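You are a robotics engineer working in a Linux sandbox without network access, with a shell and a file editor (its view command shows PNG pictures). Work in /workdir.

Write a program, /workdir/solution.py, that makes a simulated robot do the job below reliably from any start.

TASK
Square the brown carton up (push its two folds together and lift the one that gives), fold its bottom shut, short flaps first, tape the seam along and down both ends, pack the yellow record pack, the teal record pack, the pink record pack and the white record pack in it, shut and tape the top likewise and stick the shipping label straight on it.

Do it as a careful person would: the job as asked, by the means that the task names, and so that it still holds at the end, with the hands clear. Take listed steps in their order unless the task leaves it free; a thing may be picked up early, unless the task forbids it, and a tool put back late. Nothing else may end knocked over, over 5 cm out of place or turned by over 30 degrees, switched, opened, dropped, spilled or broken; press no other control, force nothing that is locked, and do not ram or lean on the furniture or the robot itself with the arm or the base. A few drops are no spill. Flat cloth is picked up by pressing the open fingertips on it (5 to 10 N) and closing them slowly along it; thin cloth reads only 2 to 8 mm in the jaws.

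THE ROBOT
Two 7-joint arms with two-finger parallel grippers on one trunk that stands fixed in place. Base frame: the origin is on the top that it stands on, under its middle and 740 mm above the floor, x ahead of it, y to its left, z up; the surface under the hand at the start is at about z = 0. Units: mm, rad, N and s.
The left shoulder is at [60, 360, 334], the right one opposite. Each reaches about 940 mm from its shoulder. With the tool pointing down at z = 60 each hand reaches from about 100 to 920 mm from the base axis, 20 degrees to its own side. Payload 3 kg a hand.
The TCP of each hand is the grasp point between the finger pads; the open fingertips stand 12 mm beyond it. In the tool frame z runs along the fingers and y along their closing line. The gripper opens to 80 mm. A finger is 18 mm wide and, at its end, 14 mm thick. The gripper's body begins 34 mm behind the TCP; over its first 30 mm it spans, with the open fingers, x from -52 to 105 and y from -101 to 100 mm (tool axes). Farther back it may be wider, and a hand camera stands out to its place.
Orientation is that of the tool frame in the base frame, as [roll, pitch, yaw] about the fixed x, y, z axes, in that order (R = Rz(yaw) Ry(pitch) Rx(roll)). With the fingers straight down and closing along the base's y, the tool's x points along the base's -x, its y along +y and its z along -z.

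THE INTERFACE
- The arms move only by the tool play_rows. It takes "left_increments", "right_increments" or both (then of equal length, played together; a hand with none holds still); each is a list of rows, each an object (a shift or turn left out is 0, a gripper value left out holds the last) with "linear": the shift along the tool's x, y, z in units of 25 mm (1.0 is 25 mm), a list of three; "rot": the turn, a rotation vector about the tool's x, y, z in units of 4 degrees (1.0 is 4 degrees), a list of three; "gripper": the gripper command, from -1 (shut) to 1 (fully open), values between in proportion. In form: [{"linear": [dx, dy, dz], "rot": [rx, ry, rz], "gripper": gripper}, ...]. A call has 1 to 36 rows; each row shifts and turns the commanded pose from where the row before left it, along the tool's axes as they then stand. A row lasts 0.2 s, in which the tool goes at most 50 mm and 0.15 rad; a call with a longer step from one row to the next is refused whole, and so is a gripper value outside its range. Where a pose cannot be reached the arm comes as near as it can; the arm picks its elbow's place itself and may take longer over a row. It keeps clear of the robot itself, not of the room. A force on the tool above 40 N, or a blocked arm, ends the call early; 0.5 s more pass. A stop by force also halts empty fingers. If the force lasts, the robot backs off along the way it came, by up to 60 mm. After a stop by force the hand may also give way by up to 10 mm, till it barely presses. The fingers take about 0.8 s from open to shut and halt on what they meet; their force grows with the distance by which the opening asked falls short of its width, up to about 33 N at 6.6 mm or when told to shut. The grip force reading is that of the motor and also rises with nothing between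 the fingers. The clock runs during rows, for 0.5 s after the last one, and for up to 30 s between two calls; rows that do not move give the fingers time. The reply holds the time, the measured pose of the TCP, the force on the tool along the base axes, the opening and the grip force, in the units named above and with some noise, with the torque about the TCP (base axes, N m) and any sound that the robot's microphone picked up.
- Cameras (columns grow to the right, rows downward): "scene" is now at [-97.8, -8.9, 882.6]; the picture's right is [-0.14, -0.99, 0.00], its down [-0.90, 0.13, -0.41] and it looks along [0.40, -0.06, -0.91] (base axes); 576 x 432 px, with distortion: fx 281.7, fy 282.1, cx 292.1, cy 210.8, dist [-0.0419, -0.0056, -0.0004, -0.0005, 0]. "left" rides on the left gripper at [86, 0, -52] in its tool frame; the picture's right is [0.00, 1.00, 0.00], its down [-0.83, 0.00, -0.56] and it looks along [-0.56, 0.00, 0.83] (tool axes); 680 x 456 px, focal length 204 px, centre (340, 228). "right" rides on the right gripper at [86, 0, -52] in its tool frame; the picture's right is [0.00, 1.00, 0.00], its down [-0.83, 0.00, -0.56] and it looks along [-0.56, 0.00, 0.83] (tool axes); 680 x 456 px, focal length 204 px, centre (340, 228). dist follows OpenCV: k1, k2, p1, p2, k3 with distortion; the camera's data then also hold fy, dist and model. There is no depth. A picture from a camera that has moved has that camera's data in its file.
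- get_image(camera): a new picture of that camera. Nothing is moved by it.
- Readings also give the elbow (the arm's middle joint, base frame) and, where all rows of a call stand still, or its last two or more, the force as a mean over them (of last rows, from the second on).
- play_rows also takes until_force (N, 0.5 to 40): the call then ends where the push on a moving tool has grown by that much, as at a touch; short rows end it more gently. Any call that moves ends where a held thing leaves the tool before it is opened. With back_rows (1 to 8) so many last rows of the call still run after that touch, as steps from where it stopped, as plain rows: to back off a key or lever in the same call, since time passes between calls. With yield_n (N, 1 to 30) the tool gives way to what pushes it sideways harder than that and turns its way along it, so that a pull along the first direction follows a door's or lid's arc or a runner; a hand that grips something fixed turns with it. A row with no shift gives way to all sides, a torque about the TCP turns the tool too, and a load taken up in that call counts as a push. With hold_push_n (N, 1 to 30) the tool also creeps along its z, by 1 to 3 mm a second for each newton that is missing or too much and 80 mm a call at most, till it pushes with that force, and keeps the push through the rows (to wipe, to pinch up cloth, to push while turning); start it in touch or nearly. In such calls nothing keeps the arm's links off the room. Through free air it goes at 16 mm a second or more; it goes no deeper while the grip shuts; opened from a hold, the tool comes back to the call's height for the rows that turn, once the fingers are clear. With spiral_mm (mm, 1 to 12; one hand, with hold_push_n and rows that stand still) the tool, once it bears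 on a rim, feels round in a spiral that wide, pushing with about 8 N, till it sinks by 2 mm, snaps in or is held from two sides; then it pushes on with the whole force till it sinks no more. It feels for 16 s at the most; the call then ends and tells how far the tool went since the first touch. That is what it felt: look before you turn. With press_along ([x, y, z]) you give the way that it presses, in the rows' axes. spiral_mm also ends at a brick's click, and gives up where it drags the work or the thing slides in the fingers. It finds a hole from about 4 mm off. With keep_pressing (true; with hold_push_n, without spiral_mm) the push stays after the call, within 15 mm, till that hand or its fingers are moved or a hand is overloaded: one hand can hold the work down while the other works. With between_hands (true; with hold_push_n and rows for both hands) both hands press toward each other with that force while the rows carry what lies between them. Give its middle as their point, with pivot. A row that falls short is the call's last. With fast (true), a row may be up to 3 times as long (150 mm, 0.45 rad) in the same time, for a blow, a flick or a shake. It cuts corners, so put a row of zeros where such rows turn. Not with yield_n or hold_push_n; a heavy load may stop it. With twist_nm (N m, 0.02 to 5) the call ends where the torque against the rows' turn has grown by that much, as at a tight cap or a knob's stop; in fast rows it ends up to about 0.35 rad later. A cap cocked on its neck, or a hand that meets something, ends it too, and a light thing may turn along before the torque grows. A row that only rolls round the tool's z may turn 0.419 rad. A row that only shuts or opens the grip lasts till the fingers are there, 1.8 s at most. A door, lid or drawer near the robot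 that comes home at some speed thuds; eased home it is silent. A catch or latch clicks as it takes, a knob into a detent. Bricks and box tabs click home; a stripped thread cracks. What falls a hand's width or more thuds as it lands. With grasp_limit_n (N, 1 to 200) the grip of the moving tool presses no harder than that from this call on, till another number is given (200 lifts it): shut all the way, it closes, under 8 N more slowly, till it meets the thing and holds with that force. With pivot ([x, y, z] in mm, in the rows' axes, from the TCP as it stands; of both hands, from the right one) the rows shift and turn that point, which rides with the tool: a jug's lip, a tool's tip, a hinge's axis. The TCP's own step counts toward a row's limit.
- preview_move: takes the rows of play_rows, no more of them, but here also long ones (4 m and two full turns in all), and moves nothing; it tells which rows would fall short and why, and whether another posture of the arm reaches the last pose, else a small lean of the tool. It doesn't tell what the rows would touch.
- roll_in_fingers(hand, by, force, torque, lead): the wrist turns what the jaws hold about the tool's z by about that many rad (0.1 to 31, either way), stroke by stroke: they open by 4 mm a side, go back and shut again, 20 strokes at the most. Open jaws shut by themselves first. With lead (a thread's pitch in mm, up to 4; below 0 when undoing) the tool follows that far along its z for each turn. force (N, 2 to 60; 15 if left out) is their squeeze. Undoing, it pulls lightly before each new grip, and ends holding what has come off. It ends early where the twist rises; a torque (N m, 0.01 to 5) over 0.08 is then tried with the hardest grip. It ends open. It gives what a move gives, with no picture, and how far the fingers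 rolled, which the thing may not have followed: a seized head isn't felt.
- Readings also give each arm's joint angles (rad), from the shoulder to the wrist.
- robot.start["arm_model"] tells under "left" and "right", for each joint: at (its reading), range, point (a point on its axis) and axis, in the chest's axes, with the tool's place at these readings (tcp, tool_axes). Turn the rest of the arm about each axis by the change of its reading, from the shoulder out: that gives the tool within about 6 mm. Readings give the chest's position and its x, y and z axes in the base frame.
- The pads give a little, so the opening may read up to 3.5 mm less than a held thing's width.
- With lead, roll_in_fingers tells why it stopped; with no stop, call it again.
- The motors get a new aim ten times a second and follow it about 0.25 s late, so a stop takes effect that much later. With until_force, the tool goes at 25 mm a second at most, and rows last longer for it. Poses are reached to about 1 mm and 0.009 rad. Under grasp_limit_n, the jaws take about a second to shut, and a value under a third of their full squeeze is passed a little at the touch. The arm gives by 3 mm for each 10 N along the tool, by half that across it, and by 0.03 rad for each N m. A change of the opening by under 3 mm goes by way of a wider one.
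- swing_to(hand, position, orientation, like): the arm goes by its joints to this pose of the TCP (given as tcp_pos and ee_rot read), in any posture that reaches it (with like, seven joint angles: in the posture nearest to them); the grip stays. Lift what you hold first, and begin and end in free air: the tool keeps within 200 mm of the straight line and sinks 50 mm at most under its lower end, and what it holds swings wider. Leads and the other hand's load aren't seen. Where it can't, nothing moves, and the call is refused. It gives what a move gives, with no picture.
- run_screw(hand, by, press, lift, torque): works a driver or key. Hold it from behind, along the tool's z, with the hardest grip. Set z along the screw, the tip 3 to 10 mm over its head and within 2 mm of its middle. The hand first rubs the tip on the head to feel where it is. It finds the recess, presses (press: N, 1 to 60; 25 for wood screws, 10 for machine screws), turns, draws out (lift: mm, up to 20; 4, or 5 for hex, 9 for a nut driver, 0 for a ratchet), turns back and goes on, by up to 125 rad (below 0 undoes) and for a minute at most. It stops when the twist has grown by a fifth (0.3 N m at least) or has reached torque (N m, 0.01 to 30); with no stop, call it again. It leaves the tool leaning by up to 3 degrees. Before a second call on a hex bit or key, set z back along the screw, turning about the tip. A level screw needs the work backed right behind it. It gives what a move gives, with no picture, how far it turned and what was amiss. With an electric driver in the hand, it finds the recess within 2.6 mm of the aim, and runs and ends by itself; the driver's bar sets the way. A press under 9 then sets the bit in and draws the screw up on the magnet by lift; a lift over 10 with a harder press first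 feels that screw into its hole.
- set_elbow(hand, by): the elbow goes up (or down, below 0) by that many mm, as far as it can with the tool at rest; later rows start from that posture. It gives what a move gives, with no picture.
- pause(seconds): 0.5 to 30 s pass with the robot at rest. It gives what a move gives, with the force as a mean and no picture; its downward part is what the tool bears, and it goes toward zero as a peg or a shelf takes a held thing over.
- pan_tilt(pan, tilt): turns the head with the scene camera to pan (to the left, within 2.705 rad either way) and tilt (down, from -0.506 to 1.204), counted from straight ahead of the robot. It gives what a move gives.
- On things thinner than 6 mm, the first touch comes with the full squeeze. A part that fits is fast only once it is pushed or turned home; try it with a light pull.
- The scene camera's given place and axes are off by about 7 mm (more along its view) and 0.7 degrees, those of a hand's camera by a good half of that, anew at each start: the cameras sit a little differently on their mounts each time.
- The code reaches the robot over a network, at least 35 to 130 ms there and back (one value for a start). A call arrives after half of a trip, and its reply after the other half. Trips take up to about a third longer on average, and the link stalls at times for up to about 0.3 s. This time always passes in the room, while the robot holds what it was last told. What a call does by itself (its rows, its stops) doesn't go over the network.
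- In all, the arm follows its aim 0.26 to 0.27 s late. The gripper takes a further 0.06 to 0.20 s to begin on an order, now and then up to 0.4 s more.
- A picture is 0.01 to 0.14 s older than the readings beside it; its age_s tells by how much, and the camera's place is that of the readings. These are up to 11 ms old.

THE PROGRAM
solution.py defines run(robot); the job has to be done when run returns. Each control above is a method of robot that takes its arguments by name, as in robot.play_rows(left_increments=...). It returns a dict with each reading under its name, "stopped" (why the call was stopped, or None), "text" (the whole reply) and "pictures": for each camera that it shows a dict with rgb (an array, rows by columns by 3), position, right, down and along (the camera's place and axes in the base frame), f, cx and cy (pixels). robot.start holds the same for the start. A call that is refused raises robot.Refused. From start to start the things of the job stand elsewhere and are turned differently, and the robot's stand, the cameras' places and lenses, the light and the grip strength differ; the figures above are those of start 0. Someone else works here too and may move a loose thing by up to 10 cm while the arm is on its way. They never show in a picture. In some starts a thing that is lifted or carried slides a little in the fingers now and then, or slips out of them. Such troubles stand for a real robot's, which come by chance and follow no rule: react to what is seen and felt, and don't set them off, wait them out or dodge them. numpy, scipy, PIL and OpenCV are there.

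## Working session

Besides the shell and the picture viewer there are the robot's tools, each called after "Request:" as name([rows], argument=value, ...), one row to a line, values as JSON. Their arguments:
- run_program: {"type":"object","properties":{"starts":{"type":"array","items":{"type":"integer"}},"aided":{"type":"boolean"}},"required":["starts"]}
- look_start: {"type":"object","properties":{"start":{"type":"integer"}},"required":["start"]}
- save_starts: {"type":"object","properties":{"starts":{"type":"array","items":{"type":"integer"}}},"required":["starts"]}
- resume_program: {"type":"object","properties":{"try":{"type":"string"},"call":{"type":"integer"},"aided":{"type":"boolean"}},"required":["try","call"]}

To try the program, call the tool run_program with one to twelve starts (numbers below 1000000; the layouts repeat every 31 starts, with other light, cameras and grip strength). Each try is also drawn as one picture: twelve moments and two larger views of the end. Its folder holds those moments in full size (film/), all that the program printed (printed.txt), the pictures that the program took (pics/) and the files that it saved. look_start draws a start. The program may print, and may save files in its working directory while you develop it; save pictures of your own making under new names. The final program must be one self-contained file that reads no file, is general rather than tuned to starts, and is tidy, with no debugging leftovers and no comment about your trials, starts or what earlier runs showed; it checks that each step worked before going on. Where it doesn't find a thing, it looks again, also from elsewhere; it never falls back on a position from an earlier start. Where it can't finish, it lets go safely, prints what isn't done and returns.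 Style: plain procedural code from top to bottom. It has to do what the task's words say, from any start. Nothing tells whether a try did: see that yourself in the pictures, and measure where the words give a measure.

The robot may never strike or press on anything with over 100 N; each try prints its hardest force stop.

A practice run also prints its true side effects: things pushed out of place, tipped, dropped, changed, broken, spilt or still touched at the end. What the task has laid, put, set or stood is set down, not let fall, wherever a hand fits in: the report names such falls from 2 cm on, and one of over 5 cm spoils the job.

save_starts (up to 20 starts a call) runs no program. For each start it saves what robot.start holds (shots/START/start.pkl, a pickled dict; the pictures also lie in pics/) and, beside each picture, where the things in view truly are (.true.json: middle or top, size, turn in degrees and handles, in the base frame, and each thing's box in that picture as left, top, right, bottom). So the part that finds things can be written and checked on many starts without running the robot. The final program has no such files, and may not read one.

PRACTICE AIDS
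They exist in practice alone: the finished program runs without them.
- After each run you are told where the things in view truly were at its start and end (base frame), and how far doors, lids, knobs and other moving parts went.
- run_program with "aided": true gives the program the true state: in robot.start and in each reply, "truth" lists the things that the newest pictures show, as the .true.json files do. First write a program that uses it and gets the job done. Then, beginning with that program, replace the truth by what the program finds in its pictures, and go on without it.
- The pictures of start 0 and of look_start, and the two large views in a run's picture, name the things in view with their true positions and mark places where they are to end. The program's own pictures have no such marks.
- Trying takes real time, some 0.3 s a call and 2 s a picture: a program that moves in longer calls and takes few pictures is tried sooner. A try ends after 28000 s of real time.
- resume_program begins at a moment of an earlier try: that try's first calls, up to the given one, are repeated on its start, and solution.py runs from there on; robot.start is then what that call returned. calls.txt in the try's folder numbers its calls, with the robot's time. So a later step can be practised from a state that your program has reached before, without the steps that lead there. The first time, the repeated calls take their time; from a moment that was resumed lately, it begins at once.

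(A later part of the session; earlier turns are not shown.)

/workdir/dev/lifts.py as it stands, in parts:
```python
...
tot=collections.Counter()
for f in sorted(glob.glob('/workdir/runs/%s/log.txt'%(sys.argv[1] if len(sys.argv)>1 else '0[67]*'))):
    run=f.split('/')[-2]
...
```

Request:
run_program(starts=[187,193,198,199,200,202,204,205,206,207,208,209])

```text
start 187: the program ran to its end; ended at 1174 s after 591 calls; force stops 0; side effects: none; picture: runs/087_start187/film.png
truly, at the start (base frame, mm): yellow record pack middle [120.0, 104.0, 92.0], turned -96.0 degrees; brown carton inside top [91.0, -180.0, 94.0], turned -76.0 degrees; teal record pack middle [202.0, 82.0, 92.0], turned -103.0 degrees; pink record pack middle [310.0, 154.0, 92.0], turned -82.0 degrees; white record pack middle [430.0, 108.0, 92.0], turned -99.0 degrees; shipping label middle [374.0, -548.0, 75.0], turned -119.0 degrees; label feeder middle [397.0, -561.0, 38.0], turned -119.0 degrees; leaflet middle [538.0, -239.0, 133.0], turned -87.0 degrees; brown carton right top flap middle [372.0, -313.0, 5.0], turned to -0.0 degrees (shut 90.0, open 0.0); brown carton back top flap middle [373.0, -297.0, 12.0], turned to 0.0 degrees (shut 90.0, open 0.0)
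truly, at the end (base frame, mm): brown carton middle [412.0, 65.0, 105.0], turned -88.0 degrees; shipping label middle [368.0, 67.0, 210.0], turned 1.0 degrees; red tape gun middle [141.0, -626.0, 29.0], turned -3.0 degrees; label feeder middle [397.0, -561.0, 38.0], turned -119.0 degrees
truly, parts that move: brown carton right top flap turns from 90 (shut) to 0 (open) degrees: -0 at the start, -0 to 90.7 on the way, 89.7 at the end; brown carton back top flap turns from 90 (shut) to 0 (open) degrees: 0 at the start, -127.7 to 90.3 on the way, 89.9 at the end; brown carton left top flap turns from 90 (shut) to 0 (open) degrees: 0 at the start, 0 to 91 on the way, 89.7 at the end; brown carton front top flap turns from 90 (shut) to 0 (open) degrees: 0 at the start, -128 to 90.3 on the way, 90 at the end; brown carton left wall turns from 90 (shut) to 0 (open) degrees: 2 at the start, 2 to 133.3 on the way, 89.8 at the end; brown carton back wall turns from 90 (shut) to 0 (open) degrees: 178 at the start, 46.7 to 178 on the way, 90.2 at the end; brown carton left bottom flap turns from 90 (shut) to 0 (open) degrees: 0 at the start, 0 to 93.8 on the way, 89.7 at the end; brown carton front bottom flap turns from 90 (shut) to 0 (open) degrees: 0 at the start, -1.5 to 90.3 on the way, 90 at the end
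Trouble in laying the tape gun ready: it slipped out of the fingers

start 193: the program ran to its end; ended at 1215 s after 591 calls; force stops 0; side effects: none; picture: runs/087_start193/film.png
truly, at the start (base frame, mm): yellow record pack middle [89.0, 155.0, 92.0], turned -88.0 degrees; brown carton inside top [67.0, -90.0, 94.0], turned -90.0 degrees; teal record pack middle [169.0, 159.0, 92.0], turned -91.0 degrees; pink record pack middle [249.0, 155.0, 92.0], turned -90.0 degrees; white record pack middle [329.0, 159.0, 92.0], turned -92.0 degrees; shipping label middle [274.0, -470.0, 75.0], turned -90.0 degrees; leaflet middle [490.0, -180.0, 133.0], turned -90.0 degrees; brown carton back top flap middle [313.0, -270.0, 12.0], turned to 0.0 degrees (shut 90.0, open 0.0); label feeder middle [300.0, -470.0, 38.0], turned -90.0 degrees; brown carton front top flap middle [313.0, -90.0, 2.0], turned to 0.0 degrees (shut 90.0, open 0.0); brown carton left top flap middle [309.0, -75.0, 9.0], turned to 0.0 degrees (shut 90.0, open 0.0); brown carton back wall middle [164.0, -270.0, 12.0], turned to 178.0 degrees (shut 90.0, open 0.0)
truly, at the end (base frame, mm): brown carton middle [367.0, 54.0, 105.0], turned -89.0 degrees; shipping label middle [327.0, 52.0, 210.0], turned 1.0 degrees; red tape gun middle [108.0, -598.0, 29.0], turned -2.0 degrees; label feeder middle [300.0, -470.0, 38.0], turned -90.0 degrees
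truly, parts that move: brown carton back top flap turns from 90 (shut) to 0 (open) degrees: 0 at the start, -129.5 to 90.3 on the way, 89.8 at the end; brown carton front top flap turns from 90 (shut) to 0 (open) degrees: 0 at the start, -127.6 to 90.3 on the way, 90 at the end; brown carton left top flap turns from 90 (shut) to 0 (open) degrees: 0 at the start, 0 to 90.7 on the way, 89.7 at the end; brown carton back wall turns from 90 (shut) to 0 (open) degrees: 178 at the start, 45.9 to 178 on the way, 90.2 at the end; brown carton left wall turns from 90 (shut) to 0 (open) degrees: 2 at the start, 2 to 134.1 on the way, 89.8 at the end; brown carton right wall turns from 90 (shut) to 0 (open) degrees: 2 at the start, 2 to 134.1 on the way, 89.8 at the end; brown carton back bottom flap turns from 90 (shut) to 0 (open) degrees: 0 at the start, -0.3 to 90.3 on the way, 90 at the end; brown carton left bottom flap turns from 90 (shut) to 0 (open) degrees: 0 at the start, 0 to 93.2 on the way, 89.7 at the end

start 198: the program ran to its end; ended at 1189 s after 589 calls; force stops 1, the hardest at 40 N; side effects: none; picture: runs/087_start198/film.png
truly, at the start (base frame, mm): brown carton middle [218.0, -87.0, 2.0], turned -92.0 degrees; yellow record pack middle [82.0, 162.0, 92.0], turned -92.0 degrees; brown carton inside top [121.0, -83.0, 94.0], turned -92.0 degrees; teal record pack middle [182.0, 184.0, 92.0], turned -88.0 degrees; pink record pack middle [289.0, 162.0, 92.0], turned -101.0 degrees; white record pack middle [401.0, 169.0, 92.0], turned -82.0 degrees; shipping label middle [290.0, -450.0, 75.0], turned -84.0 degrees; leaflet middle [522.0, -262.0, 133.0], turned -91.0 degrees; brown carton back top flap middle [360.0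, -273.0, 12.0], turned to 0.0 degrees (shut 90.0, open 0.0); label feeder middle [316.0, -447.0, 38.0], turned -84.0 degrees; brown carton left top flap middle [364.0, -78.0, 9.0], turned to 0.0 degrees (shut 90.0, open 0.0)
truly, at the end (base frame, mm): brown carton middle [407.0, 68.0, 105.0], turned -86.0 degrees; shipping label middle [364.0, 69.0, 210.0], turned 4.0 degrees; red tape gun middle [199.0, -642.0, 29.0], turned -2.0 degrees; label feeder middle [316.0, -447.0, 38.0], turned -84.0 degrees; guide pillar middle [129.0, -1100.0, 53.0], turned 90.0 degrees
truly, parts that move: brown carton back top flap turns from 90 (shut) to 0 (open) degrees: 0 at the start, -128.8 to 90.3 on the way, 89.8 at the end; brown carton left top flap turns from 90 (shut) to 0 (open) degrees: 0 at the start, 0 to 90.7 on the way, 89.7 at the end; brown carton back wall turns from 90 (shut) to 0 (open) degrees: 178 at the start, 45.9 to 178 on the way, 90.2 at the end; brown carton front top flap turns from 90 (shut) to 0 (open) degrees: 0 at the start, -128.6 to 90.3 on the way, 90 at the end; brown carton left wall turns from 90 (shut) to 0 (open) degrees: 2 at the start, 2 to 134.1 on the way, 89.8 at the end; brown carton left bottom flap turns from 90 (shut) to 0 (open) degrees: 0 at the start, 0 to 92.6 on the way, 89.7 at the end; brown carton back bottom flap turns from 90 (shut) to 0 (open) degrees: 0 at the start, 0 to 90 on the way, 90 at the end; brown carton right wall turns from 90 (shut) to 0 (open) degrees: 2 at the start, 2 to 134.1 on the way, 89.8 at the end
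Trouble in squaring the carton up: stopped in row 6 (left hand): the force on the tool passed its limit at 40 N (the readings are from after the stop); the commanded pose is now the measured one

start 199: the program ran to its end; ended at 1122 s after 560 calls; force stops 0; side effects: none; picture: runs/087_start199/film.png
truly, at the start (base frame, mm): yellow record pack middle [126.0, 170.0, 92.0], turned -70.0 degrees; brown carton inside top [116.0, -23.0, 94.0], turned -105.0 degrees; teal record pack middle [216.0, 235.0, 92.0], turned -102.0 degrees; pink record pack middle [313.0, 220.0, 92.0], turned -95.0 degrees; white record pack middle [404.0, 241.0, 92.0], turned -80.0 degrees; shipping label middle [415.0, -424.0, 75.0], turned -106.0 degrees; leaflet middle [548.0, -107.0, 133.0], turned -90.0 degrees
truly, at the end (base frame, mm): brown carton middle [411.0, 57.0, 105.0], turned -90.0 degrees; shipping label middle [368.0, 60.0, 210.0], turned 1.0 degrees; red tape gun middle [226.0, -592.0, 29.0], turned 0.0 degrees; label feeder middle [440.0, -431.0, 38.0], turned -106.0 degrees; guide pillar middle [129.0, -1050.0, 53.0], turned 90.0 degrees
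truly, parts that move: brown carton left top flap turns from 90 (shut) to 0 (open) degrees: 0 at the start, 0 to 90.7 on the way, 89.8 at the end; brown carton front top flap turns from 90 (shut) to 0 (open) degrees: 0 at the start, -129.4 to 90.3 on the way, 90 at the end; brown carton back top flap turns from 90 (shut) to 0 (open) degrees: 0 at the start, -128.5 to 90.3 on the way, 89.9 at the end; brown carton back wall turns from 90 (shut) to 0 (open) degrees: 178 at the start, 46.1 to 178 on the way, 90.2 at the end; brown carton left wall turns from 90 (shut) to 0 (open) degrees: 2 at the start, 2 to 133.9 on the way, 89.8 at the end; brown carton left bottom flap turns from 90 (shut) to 0 (open) degrees: 0 at the start, 0 to 93.8 on the way, 89.7 at the end; brown carton back bottom flap turns from 90 (shut) to 0 (open) degrees: 0 at the start, 0 to 90.1 on the way, 90 at the end; brown carton right top flap turns from 90 (shut) to 0 (open) degrees: -0 at the start, -0 to 90.7 on the way, 89.8 at the end

start 200: the program ran to its end; ended at 1177 s after 593 calls; force stops 0; side effects: none; picture: runs/087_start200/film.png
truly, at the start (base frame, mm): brown carton middle [203.0, -104.0, 2.0], turned -101.0 degrees; yellow record pack middle [107.0, 128.0, 92.0], turned -63.0 degrees; brown carton inside top [108.0, -85.0, 94.0], turned -101.0 degrees; teal record pack middle [213.0, 179.0, 92.0], turned -95.0 degrees; pink record pack middle [305.0, 201.0, 92.0], turned -86.0 degrees; white record pack middle [423.0, 179.0, 92.0], turned -83.0 degrees; shipping label middle [359.0, -489.0, 75.0], turned -81.0 degrees; leaflet middle [542.0, -182.0, 133.0], turned -91.0 degrees; brown carton back top flap middle [315.0, -309.0, 12.0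], turned to 0.0 degrees (shut 90.0, open 0.0); label feeder middle [384.0, -485.0, 38.0], turned -81.0 degrees; brown carton left top flap middle [349.0, -117.0, 9.0], turned to 0.0 degrees (shut 90.0, open 0.0); brown carton front top flap middle [350.0, -133.0, 2.0], turned to 0.0 degrees (shut 90.0, open 0.0)
truly, at the end (base frame, mm): brown carton middle [403.0, 59.0, 105.0], turned -89.0 degrees; shipping label middle [358.0, 60.0, 210.0], turned 1.0 degrees; red tape gun middle [144.0, -537.0, 29.0], turned 12.0 degrees; label feeder middle [384.0, -485.0, 38.0], turned -81.0 degrees
truly, parts that move: brown carton back top flap turns from 90 (shut) to 0 (open) degrees: 0 at the start, -127.2 to 90.3 on the way, 89.9 at the end; brown carton left top flap turns from 90 (shut) to 0 (open) degrees: 0 at the start, 0 to 90.5 on the way, 89.7 at the end; brown carton front top flap turns from 90 (shut) to 0 (open) degrees: 0 at the start, -128.1 to 90.3 on the way, 90 at the end; brown carton back wall turns from 90 (shut) to 0 (open) degrees: 178 at the start, 46.1 to 178 on the way, 90.2 at the end; brown carton left wall turns from 90 (shut) to 0 (open) degrees: 2 at the start, 2 to 133.9 on the way, 89.8 at the end; brown carton left bottom flap turns from 90 (shut) to 0 (open) degrees: 0 at the start, 0 to 92.8 on the way, 89.7 at the end; brown carton front bottom flap turns from 90 (shut) to 0 (open) degrees: 0 at the start, 0 to 90.1 on the way, 90 at the end; brown carton right top flap turns from 90 (shut) to 0 (open) degrees: -0 at the start, -0 to 90.5 on the way, 89.7 at the end

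start 202: the program ran to its end; ended at 1190 s after 614 calls; force stops 1, the hardest at 46 N; side effects: none; picture: runs/087_start202/film.png
truly, at the start (base frame, mm): yellow record pack middle [118.0, 153.0, 92.0], turned -67.0 degrees; brown carton inside top [88.0, -73.0, 94.0], turned -91.0 degrees; teal record pack middle [233.0, 209.0, 92.0], turned -88.0 degrees; pink record pack middle [312.0, 190.0, 92.0], turned -84.0 degrees; white record pack middle [403.0, 191.0, 92.0], turned -107.0 degrees; shipping label middle [259.0, -462.0, 75.0], turned -68.0 degrees; leaflet middle [538.0, -216.0, 133.0], turned -88.0 degrees; brown carton left top flap middle [330.0, -62.0, 9.0], turned to 0.0 degrees (shut 90.0, open 0.0); brown carton front top flap middle [334.0, -77.0, 2.0], turned to 0.0 degrees (shut 90.0, open 0.0); brown carton back top flap middle [330.0, -257.0, 12.0], turned to 0.0 degrees (shut 90.0, open 0.0); brown carton left wall middle [185.0, -59.0, 9.0], turned to 2.0 degrees (shut 90.0, open 0.0)
truly, at the end (base frame, mm): brown carton middle [415.0, 79.0, 105.0], turned -85.0 degrees; shipping label middle [377.0, 80.0, 210.0], turned 2.0 degrees; red tape gun middle [251.0, -610.0, 29.0], turned 1.0 degrees; label feeder middle [283.0, -452.0, 38.0], turned -68.0 degrees
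truly, parts that move: brown carton left top flap turns from 90 (shut) to 0 (open) degrees: 0 at the start, 0 to 91.1 on the way, 89.7 at the end; brown carton front top flap turns from 90 (shut) to 0 (open) degrees: 0 at the start, -130.2 to 90.3 on the way, 90 at the end; brown carton back top flap turns from 90 (shut) to 0 (open) degrees: 0 at the start, -129.2 to 90.3 on the way, 89.8 at the end; brown carton left wall turns from 90 (shut) to 0 (open) degrees: 2 at the start, 2 to 133.6 on the way, 89.8 at the end; brown carton back wall turns from 90 (shut) to 0 (open) degrees: 178 at the start, 46.4 to 178 on the way, 90.2 at the end; brown carton back bottom flap turns from 90 (shut) to 0 (open) degrees: 0 at the start, 0 to 90 on the way, 90 at the end; brown carton left bottom flap turns from 90 (shut) to 0 (open) degrees: 0 at the start, 0 to 93.4 on the way, 89.7 at the end; brown carton right top flap turns from 90 (shut) to 0 (open) degrees: -0 at the start, -0 to 90.6 on the way, 89.7 at the end

start 204: the program ran to its end; ended at 1145 s after 572 calls; force stops 0; side effects: none; picture: runs/087_start204/film.png
truly, at the start (base frame, mm): brown carton middle [225.0, -136.0, 2.0], turned -110.0 degrees; yellow record pack middle [97.0, 125.0, 92.0], turned -77.0 degrees; brown carton inside top [133.0, -103.0, 94.0], turned -110.0 degrees; teal record pack middle [217.0, 153.0, 92.0], turned -112.0 degrees; pink record pack middle [307.0, 151.0, 92.0], turned -94.0 degrees; white record pack middle [423.0, 157.0, 92.0], turned -84.0 degrees; shipping label middle [362.0, -468.0, 75.0], turned -93.0 degrees; leaflet middle [539.0, -162.0, 133.0], turned -90.0 degrees; label feeder middle [388.0, -470.0, 38.0], turned -93.0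 degrees; brown carton left top flap middle [366.0, -170.0, 9.0], turned to 0.0 degrees (shut 90.0, open 0.0); brown carton front top flap middle [365.0, -186.0, 2.0], turned to 0.0 degrees (shut 90.0, open 0.0); brown carton back top flap middle [305.0, -355.0, 12.0], turned to 0.0 degrees (shut 90.0, open 0.0)
truly, at the end (base frame, mm): brown carton middle [410.0, 66.0, 105.0], turned -87.0 degrees; shipping label middle [367.0, 65.0, 210.0], turned 4.0 degrees; red tape gun middle [151.0, -521.0, 29.0], turned 2.0 degrees; label feeder middle [388.0, -470.0, 38.0], turned -93.0 degrees
truly, parts that move: brown carton left top flap turns from 90 (shut) to 0 (open) degrees: 0 at the start, 0 to 90.4 on the way, 89.7 at the end; brown carton front top flap turns from 90 (shut) to 0 (open) degrees: 0 at the start, -128.8 to 90.3 on the way, 90 at the end; brown carton back top flap turns from 90 (shut) to 0 (open) degrees: 0 at the start, -128.1 to 90.2 on the way, 89.8 at the end; brown carton left wall turns from 90 (shut) to 0 (open) degrees: 2 at the start, 2 to 133.5 on the way, 89.8 at the end; brown carton back wall turns from 90 (shut) to 0 (open) degrees: 178 at the start, 46.5 to 178 on the way, 90.2 at the end; brown carton left bottom flap turns from 90 (shut) to 0 (open) degrees: 0 at the start, 0 to 93.1 on the way, 89.7 at the end; brown carton front bottom flap turns from 90 (shut) to 0 (open) degrees: 0 at the start, 0 to 90.1 on the way, 89.9 at the end; brown carton right top flap turns from 90 (shut) to 0 (open) degrees: -0 at the start, -0 to 90.9 on the way, 89.7 at the end

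start 205: the program ran to its end; ended at 1148 s after 571 calls; force stops 0; side effects: none; picture: runs/087_start205/film.png
truly, at the start (base frame, mm): yellow record pack middle [141.0, 177.0, 92.0], turned -109.0 degrees; brown carton inside top [104.0, -69.0, 94.0], turned -93.0 degrees; teal record pack middle [241.0, 152.0, 92.0], turned -94.0 degrees; pink record pack middle [315.0, 176.0, 92.0], turned -87.0 degrees; white record pack middle [408.0, 140.0, 92.0], turned -79.0 degrees; shipping label middle [363.0, -510.0, 75.0], turned -93.0 degrees; leaflet middle [526.0, -206.0, 133.0], turned -93.0 degrees; label feeder middle [389.0, -511.0, 38.0], turned -93.0 degrees; brown carton back top flap middle [340.0, -261.0, 12.0], turned to 0.0 degrees (shut 90.0, open 0.0)
truly, at the end (base frame, mm): brown carton middle [410.0, 72.0, 105.0], turned -84.0 degrees; shipping label middle [366.0, 69.0, 210.0], turned 4.0 degrees; red tape gun middle [149.0, -543.0, 29.0], turned -6.0 degrees; label feeder middle [389.0, -511.0, 38.0], turned -93.0 degrees
truly, parts that move: brown carton back top flap turns from 90 (shut) to 0 (open) degrees: 0 at the start, -128 to 90.3 on the way, 89.8 at the end; brown carton back wall turns from 90 (shut) to 0 (open) degrees: 178 at the start, 46.5 to 178 on the way, 90.2 at the end; brown carton front top flap turns from 90 (shut) to 0 (open) degrees: 0 at the start, -128.7 to 90.3 on the way, 90 at the end; brown carton left top flap turns from 90 (shut) to 0 (open) degrees: 0 at the start, 0 to 90.2 on the way, 89.7 at the end; brown carton left wall turns from 90 (shut) to 0 (open) degrees: 2 at the start, 2 to 133.5 on the way, 89.8 at the end; brown carton back bottom flap turns from 90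 (shut) to 0 (open) degrees: 0 at the start, 0 to 90.3 on the way, 90 at the end; brown carton left bottom flap turns from 90 (shut) to 0 (open) degrees: 0 at the start, 0 to 94.2 on the way, 89.7 at the end; brown carton front bottom flap turns from 90 (shut) to 0 (open) degrees: 0 at the start, 0 to 90.3 on the way, 90 at the end

start 206: the program ran to its end; ended at 1179 s after 601 calls; force stops 1, the hardest at 44 N; side effects: none; picture: runs/087_start206/film.png
truly, at the start (base frame, mm): brown carton middle [212.0, -112.0, 2.0], turned -91.0 degrees; yellow record pack middle [84.0, 123.0, 92.0], turned -96.0 degrees; brown carton inside top [115.0, -111.0, 94.0], turned -91.0 degrees; teal record pack middle [211.0, 142.0, 92.0], turned -86.0 degrees; pink record pack middle [305.0, 129.0, 92.0], turned -101.0 degrees; white record pack middle [408.0, 188.0, 92.0], turned -109.0 degrees; shipping label middle [412.0, -483.0, 75.0], turned -109.0 degrees; leaflet middle [533.0, -168.0, 133.0], turned -88.0 degrees; brown carton back top flap middle [359.0, -294.0, 12.0], turned to 0.0 degrees (shut 90.0, open 0.0); label feeder middle [437.0, -492.0, 38.0], turned -109.0 degrees; brown carton front top flap middle [361.0, -114.0, 2.0], turned to 0.0 degrees (shut 90.0, open 0.0); brown carton back wall middle [210.0, -292.0, 12.0], turned to 178.0 degrees (shut 90.0, open 0.0); brown carton left top flap middle [357.0, -98.0, 9.0], turned to 0.0 degrees (shut 90.0, open 0.0); red tape gun middle [180.0, -509.0, 29.0], turned -4.0 degrees
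truly, at the end (base frame, mm): brown carton middle [412.0, 58.0, 105.0], turned -90.0 degrees; shipping label middle [369.0, 60.0, 210.0], turned 2.0 degrees; red tape gun middle [178.0, -516.0, 29.0], turned -5.0 degrees; label feeder middle [437.0, -492.0, 38.0], turned -109.0 degrees
truly, parts that move: brown carton back top flap turns from 90 (shut) to 0 (open) degrees: 0 at the start, -128.3 to 90.3 on the way, 89.9 at the end; brown carton front top flap turns from 90 (shut) to 0 (open) degrees: 0 at the start, -129.5 to 90.3 on the way, 90 at the end; brown carton back wall turns from 90 (shut) to 0 (open) degrees: 178 at the start, 46.6 to 178 on the way, 90.2 at the end; brown carton left top flap turns from 90 (shut) to 0 (open) degrees: 0 at the start, 0 to 90.8 on the way, 89.7 at the end; brown carton left wall turns from 90 (shut) to 0 (open) degrees: 2 at the start, 2 to 133.4 on the way, 89.8 at the end; brown carton left bottom flap turns from 90 (shut) to 0 (open) degrees: 0 at the start, 0 to 92.5 on the way, 89.7 at the end; brown carton front bottom flap turns from 90 (shut) to 0 (open) degrees: 0 at the start, -0.4 to 90.3 on the way, 90 at the end; brown carton back bottom flap turns from 90 (shut) to 0 (open) degrees: 0 at the start, -0.3 to 90.3 on the way, 90 at the end
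Trouble in laying the tape gun down: it slipped out of the fingers

start 207: the program ran to its end; ended at 1162 s after 565 calls; force stops 0; side effects: none; picture: runs/087_start207/film.png
truly, at the start (base frame, mm): yellow record pack middle [132.0, 146.0, 92.0], turned -76.0 degrees; brown carton inside top [90.0, -133.0, 94.0], turned -97.0 degrees; teal record pack middle [215.0, 135.0, 92.0], turned -85.0 degrees; pink record pack middle [285.0, 142.0, 92.0], turned -89.0 degrees; white record pack middle [406.0, 95.0, 92.0], turned -75.0 degrees; shipping label middle [369.0, -537.0, 75.0], turned -109.0 degrees; leaflet middle [523.0, -235.0, 133.0], turned -92.0 degrees; brown carton back top flap middle [311.0, -343.0, 12.0], turned to 0.0 degrees (shut 90.0, open 0.0); brown carton front top flap middle [334.0, -164.0, 2.0], turned to 0.0 degrees (shut 90.0, open 0.0); brown carton left top flap middle [332.0, -149.0, 9.0], turned to 0.0 degrees (shut 90.0, open 0.0); label feeder middle [394.0, -545.0, 38.0], turned -109.0 degrees; brown carton back wall middle [163.0, -324.0, 12.0], turned to 178.0 degrees (shut 90.0, open 0.0)
truly, at the end (base frame, mm): brown carton middle [409.0, 58.0, 105.0], turned -89.0 degrees; shipping label middle [364.0, 61.0, 210.0], turned 0.0 degrees; red tape gun middle [136.0, -568.0, 29.0], turned 1.0 degrees; label feeder middle [394.0, -545.0, 38.0], turned -109.0 degrees
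truly, parts that move: brown carton back top flap turns from 90 (shut) to 0 (open) degrees: 0 at the start, -128.4 to 90.3 on the way, 89.8 at the end; brown carton front top flap turns from 90 (shut) to 0 (open) degrees: 0 at the start, -129.1 to 90.3 on the way, 90 at the end; brown carton left top flap turns from 90 (shut) to 0 (open) degrees: 0 at the start, 0 to 90.8 on the way, 89.7 at the end; brown carton back wall turns from 90 (shut) to 0 (open) degrees: 178 at the start, 46.2 to 178 on the way, 90.2 at the end; brown carton left wall turns from 90 (shut) to 0 (open) degrees: 2 at the start, 2 to 133.8 on the way, 89.8 at the end; brown carton left bottom flap turns from 90 (shut) to 0 (open) degrees: 0 at the start, 0 to 93.6 on the way, 89.7 at the end; brown carton front bottom flap turns from 90 (shut) to 0 (open) degrees: 0 at the start, 0 to 90.2 on the way, 90 at the end; brown carton right top flap turns from 90 (shut) to 0 (open) degrees: -0 at the start, -0 to 90.2 on the way, 89.7 at the end

start 208: the program ran to its end; ended at 1336 s after 659 calls; force stops 0; side effects: none; picture: runs/087_start208/film.png
truly, at the start (base frame, mm): yellow record pack middle [98.0, 80.0, 92.0], turned -76.0 degrees; brown carton inside top [79.0, -138.0, 94.0], turned -97.0 degrees; teal record pack middle [233.0, 126.0, 92.0], turned -100.0 degrees; pink record pack middle [304.0, 149.0, 92.0], turned -94.0 degrees; white record pack middle [399.0, 89.0, 92.0], turned -72.0 degrees; shipping label middle [387.0, -526.0, 75.0], turned -99.0 degrees; leaflet middle [537.0, -235.0, 133.0], turned -91.0 degrees; label feeder middle [412.0, -530.0, 38.0], turned -99.0 degrees; brown carton back top flap middle [301.0, -347.0, 12.0],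 turned to 0.0 degrees (shut 90.0, open 0.0); brown carton front top flap middle [323.0, -168.0, 2.0], turned to 0.0 degrees (shut 90.0, open 0.0); brown carton left top flap middle [321.0, -153.0, 9.0], turned to 0.0 degrees (shut 90.0, open 0.0); brown carton back wall middle [153.0, -329.0, 12.0], turned to 178.0 degrees (shut 90.0, open 0.0)
truly, at the end (base frame, mm): brown carton middle [409.0, 65.0, 105.0], turned -86.0 degrees; shipping label middle [363.0, 65.0, 210.0], turned 3.0 degrees; red tape gun middle [158.0, -615.0, 29.0], turned 15.0 degrees; label feeder middle [412.0, -530.0, 38.0], turned -99.0 degrees
truly, parts that move: brown carton back top flap turns from 90 (shut) to 0 (open) degrees: 0 at the start, -128.4 to 90.3 on the way, 89.9 at the end; brown carton front top flap turns from 90 (shut) to 0 (open) degrees: 0 at the start, -129 to 90.3 on the way, 90 at the end; brown carton left top flap turns from 90 (shut) to 0 (open) degrees: 0 at the start, 0 to 90.6 on the way, 89.7 at the end; brown carton back wall turns from 90 (shut) to 0 (open) degrees: 178 at the start, 46.3 to 178 on the way, 90.2 at the end; brown carton left wall turns from 90 (shut) to 0 (open) degrees: 2 at the start, 2 to 133.7 on the way, 89.8 at the end; brown carton left bottom flap turns from 90 (shut) to 0 (open) degrees: 0 at the start, 0 to 93.2 on the way, 89.7 at the end; brown carton front bottom flap turns from 90 (shut) to 0 (open) degrees: 0 at the start, -1 to 90.1 on the way, 89.9 at the end; brown carton right top flap turns from 90 (shut) to 0 (open) degrees: -0 at the start, -0 to 90.6 on the way, 89.7 at the end
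Trouble in laying the tape gun down: it slipped out of the fingers
Trouble in laying the tape gun down: it slipped out of the fingers

start 209: the program ran to its end; ended at 1132 s after 570 calls; force stops 0; side effects: none; picture: runs/087_start209/film.png
truly, at the start (base frame, mm): brown carton middle [235.0, -171.0, 2.0], turned -92.0 degrees; yellow record pack middle [147.0, 86.0, 92.0], turned -95.0 degrees; brown carton inside top [138.0, -167.0, 94.0], turned -92.0 degrees; teal record pack middle [234.0, 159.0, 92.0], turned -97.0 degrees; pink record pack middle [307.0, 93.0, 92.0], turned -82.0 degrees; white record pack middle [401.0, 94.0, 92.0], turned -84.0 degrees; shipping label middle [388.0, -561.0, 75.0], turned -70.0 degrees; leaflet middle [544.0, -214.0, 133.0], turned -88.0 degrees; brown carton back top flap middle [377.0, -356.0, 12.0], turned to 0.0 degrees (shut 90.0, open 0.0); label feeder middle [412.0, -552.0, 38.0], turned -70.0 degrees; brown carton back wall middle [228.0, -351.0, 12.0], turned to 178.0 degrees (shut 90.0, open 0.0); brown carton left top flap middle [381.0, -161.0, 9.0], turned to 0.0 degrees (shut 90.0, open 0.0); brown carton front top flap middle [384.0, -177.0, 2.0], turned to 0.0 degrees (shut 90.0, open 0.0)
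truly, at the end (base frame, mm): brown carton middle [411.0, 65.0, 105.0], turned -87.0 degrees; shipping label middle [367.0, 66.0, 210.0], turned 2.0 degrees; red tape gun middle [131.0, -637.0, 29.0], turned -7.0 degrees; label feeder middle [412.0, -552.0, 38.0], turned -70.0 degrees
truly, parts that move: brown carton back top flap turns from 90 (shut) to 0 (open) degrees: 0 at the start, -128.4 to 90.3 on the way, 89.9 at the end; brown carton back wall turns from 90 (shut) to 0 (open) degrees: 178 at the start, 45.9 to 178 on the way, 90.2 at the end; brown carton left top flap turns from 90 (shut) to 0 (open) degrees: 0 at the start, 0 to 91.3 on the way, 89.7 at the end; brown carton front top flap turns from 90 (shut) to 0 (open) degrees: 0 at the start, -130 to 90.3 on the way, 90 at the end; brown carton left wall turns from 90 (shut) to 0 (open) degrees: 2 at the start, 2 to 134.1 on the way, 89.8 at the end; brown carton left bottom flap turns from 90 (shut) to 0 (open) degrees: 0 at the start, 0 to 93.5 on the way, 89.7 at the end; brown carton front bottom flap turns from 90 (shut) to 0 (open) degrees: 0 at the start, -1.5 to 90.1 on the way, 90 at the end; brown carton back bottom flap turns from 90 (shut) to 0 (open) degrees: 0 at the start, -1.4 to 90.3 on the way, 90 at the end
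```

```bash
cd /workdir; cp solution.py dev/old/solution_087.py; grep -E "STOP|PRINT" runs/087_start*/log.txt | sed 's#runs/087_start##; s#/log.txt##' | cut -c1-280; cd dev; OMP_NUM_THREADS=1 python sw.py '087*' | tail -20
```

```text
187:#25 59 attempt/put_gun_handy/lay_gun/fetch_gun r(103,-649,62) F(0,0,-1) w0  STOP stopped in row 3 (right hand): the held thing left the tool; the commanded pose is now the measured one 
187:PRINT Trouble in laying the tape gun ready: it slipped out of the fingers
198:#154 285 attempt/square l(406,441,14) F(-2,0,7) w0 r(402,10,20) F(0,0,0) w0  STOP stopped in row 6 (left hand): the force on the tool passed its limit at 40 N (the readings are from after the  
198:PRINT Trouble in squaring the carton up: stopped in row 6 (left hand): the force on the tool passed its limit at 40 N (the readings are from after the stop); the commanded pose is now the measured one
202:#286 561 attempt/put_gun_handy/lay_gun/hop r(-76,-240,454) F(-3,4,-11) w29  STOP stopped in row 3 (right hand): the arm was blocked; the commanded pose is now the measured one {'the right upper arm leant on something, up to 32 N': ''}
202:#464 919 attempt/shut.again r(376,-49,283) F(2,-4,5) w0  STOP stopped in row 15 (right hand): the force on the tool passed its limit at 46 N (the readings are from after th 
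206:#270 527 attempt/put_gun_handy/lay_gun r(129,-686,136) F(0,0,0) w0  STOP stopped in row 1 (right hand): the held thing left the tool; the commanded pose is now the measured one 
206:PRINT Trouble in laying the tape gun down: it slipped out of the fingers
206:#450 909 attempt/shut.again r(373,-50,279) F(1,-1,0) w0  STOP stopped in row 16 (right hand): the force on the tool passed its limit at 44 N (the readings are from after th 
208:#263 527 attempt/put_gun_handy/lay_gun/hop  STOP stopped (right hand): the held thing left the tool; the commanded pose is now the measured one {'MISSED': [-0.3, -0.2, 0.4, -0.0, -0.0, 0.0, -0.1]}
208:PRINT Trouble in laying the tape gun down: it slipped out of the fingers
208:#293 599 attempt/put_gun_handy/lay_gun/fetch_gun/change_grip/hop_both  STOP stopped (right hand): the held thing left the tool; the commanded pose is now the measured one {'MISSED': [-0.1, 0.0, 0.0, 0.0, -0.1, -0.2, 0.3]}
208:PRINT Trouble in laying the tape gun down: it slipped out of the fingers
202 dy/lay_gun/hop r [-2.4  0.  -1.6  2.4  0.1  2.9 -0.6] [-2.3  0.1 -2.   2.4  0.1  2.9 -0.6] miss9.00 t-0.0 big0.4 own69 mate256 post42 lim0.24 dev3
202 dy/lay_gun/hop r [-2.4  0.1 -1.6  2.4  0.1  2.9 -0.6] [-2.4 -0.7 -0.9  2.4  0.1  2.7  0.1] miss9.00 t-1.9 big0.8 own67 mate332 post104 lim0.42 dev18
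202 dy/lay_gun/hop r [-2.4  0.1 -1.6  2.4  0.1  2.9 -0.6] [-2.4 -0.3 -1.2  2.4  0.1  2.8 -0.2] miss9.00 t-0.0 big0.4 own67 mate332 post104 lim0.34 dev4
202 splay/hop_both r [-0.7 -0.1  1.1  2.6  0.2  1.3  1.1] [-1.  -0.   1.4  2.5 -0.   1.4  0.3] miss0.34 t1.9 big0.8 own136 mate131 post196 lim0.54 dev1
204 empt/lay_label r [-1.1  0.1  0.   2.  -0.6  1.4 -1.7] [-0.5 -0.  -0.8  2.1 -0.3  1.1 -1.1] miss0.31 t2.1 big0.8 own319 mate290 post225 lim0.90 dev3
205 attempt/tape r [-1.  -0.1  1.4  1.5  0.2  2.5 -1.7] [-1.   0.4  1.8  1.5 -0.   2.6 -1.9] miss9.00 t-0.0 big0.5 own250 mate112 post166 lim0.56 dev9
205 attempt/tape r [ 0.2  0.5 -1.7  2.7  1.1  1.2  0.3] [-0.1  0.  -0.9  2.6  0.8  1.7 -0.5] miss9.00 t-3.2 big0.8 own138 mate240 post211 lim0.44 dev49
205 attempt/tape r [-0.   0.  -1.   2.6  0.8  1.7 -0.5] [-0.5  0.   0.1  2.4  1.1  2.1 -0.9] miss0.76 t2.4 big1.1 own133 mate238 post212 lim0.68 dev21
205 attempt/tape r [-0.8 -0.2  1.2  2.   0.   2.2 -2.1] [-1.1  0.3  1.8  1.9 -0.2  2.3 -2.2] miss9.00 t-0.0 big0.6 own207 mate90 post162 lim0.87 dev18
206 attempt/tape r [-1.3 -0.1  0.3  2.2  0.3  1.9 -1.7] [-1.8 -0.   0.9  2.2  0.1  2.1 -2.2] miss0.61 t1.6 big0.7 own164 mate265 post243 lim0.88 dev3
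206 attempt/tape r [-1.4  0.   0.8  2.2  0.1  2.2 -2.3] [-1.5  0.5  1.9  2.3 -0.3  2.2 -2.2] miss9.00 t-0.0 big1.1 own124 mate153 post243 lim0.75 dev30
206 carry/hop_both r [-0.6  0.  -0.9  2.7  0.8  0.8  0.5] [-0.8 -0.  -0.6  2.6  0.7  1.3  0. ] miss0.28 t1.6 big0.5 own144 mate487 post231 lim0.41 dev11
206 empt/lay_label r [-1.1  0.2 -0.   1.9 -0.7  1.1 -1.7] [-0.4 -0.  -0.9  2.1 -0.4  1.  -1.3] miss0.32 t2.1 big0.9 own325 mate295 post223 lim0.91 dev7
208 attempt/tape r [-0.8 -0.   1.2  1.6  0.1  2.4 -1.8] [-1.   0.6  1.9  1.6 -0.1  2.4 -1.9] miss9.00 t-0.0 big0.7 own265 mate99 post190 lim0.71 dev26
208 dy/lay_gun/hop r [-2.1  0.6  1.9  2.4  0.6  2.2 -2.6] [-2.4  0.3  1.1  2.5  1.   2.7 -2.5] miss9.00 t-0.0 big0.8 own90 mate522 post226 lim0.43 dev31
208 dy/lay_gun/hop r [-0.6  0.2 -1.1  2.2  1.1  2.3 -0.4] [-0.3  0.4 -1.5  2.3  1.1  2.3 -0.3] miss0.40 t0.7 big0.4 own212 mate514 post218 lim0.77 dev6
208 _grip/hop_both r [-0.5  0.4 -1.   2.3  0.5  1.2 -0. ] [-0.3 -0.3 -0.9  2.6  0.3  1.3 -1.1] miss0.29 t2.2 big1.1 own168 mate155 post217 lim0.43 dev13
208 dy/lay_gun/hop r [ 0.3 -0.4 -0.4  2.9  1.2  1.6 -2.4] [ 0.4  0.1 -1.5  2.6  0.9  1.8 -2.1] miss9.00 t-3.1 big1.1 own99 mate509 post212 lim0.42 dev51
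209 attempt/tape r [ 0.3  0.3 -1.8  2.7  1.   1.   0.4] [-0.2 -0.1 -0.8  2.6  0.8  1.7 -0.2] miss9.00 t-3.3 big1.1 own134 mate241 post211 lim0.43 dev52
209 attempt/tape r [-1.3 -0.2  1.5  1.4  0.4  2.5 -1.6] [-1.2  0.5  2.1  1.6  0.   2.4 -1.8] miss9.00 t-0.0 big0.7 own277 mate154 post160 lim0.77 dev12
```

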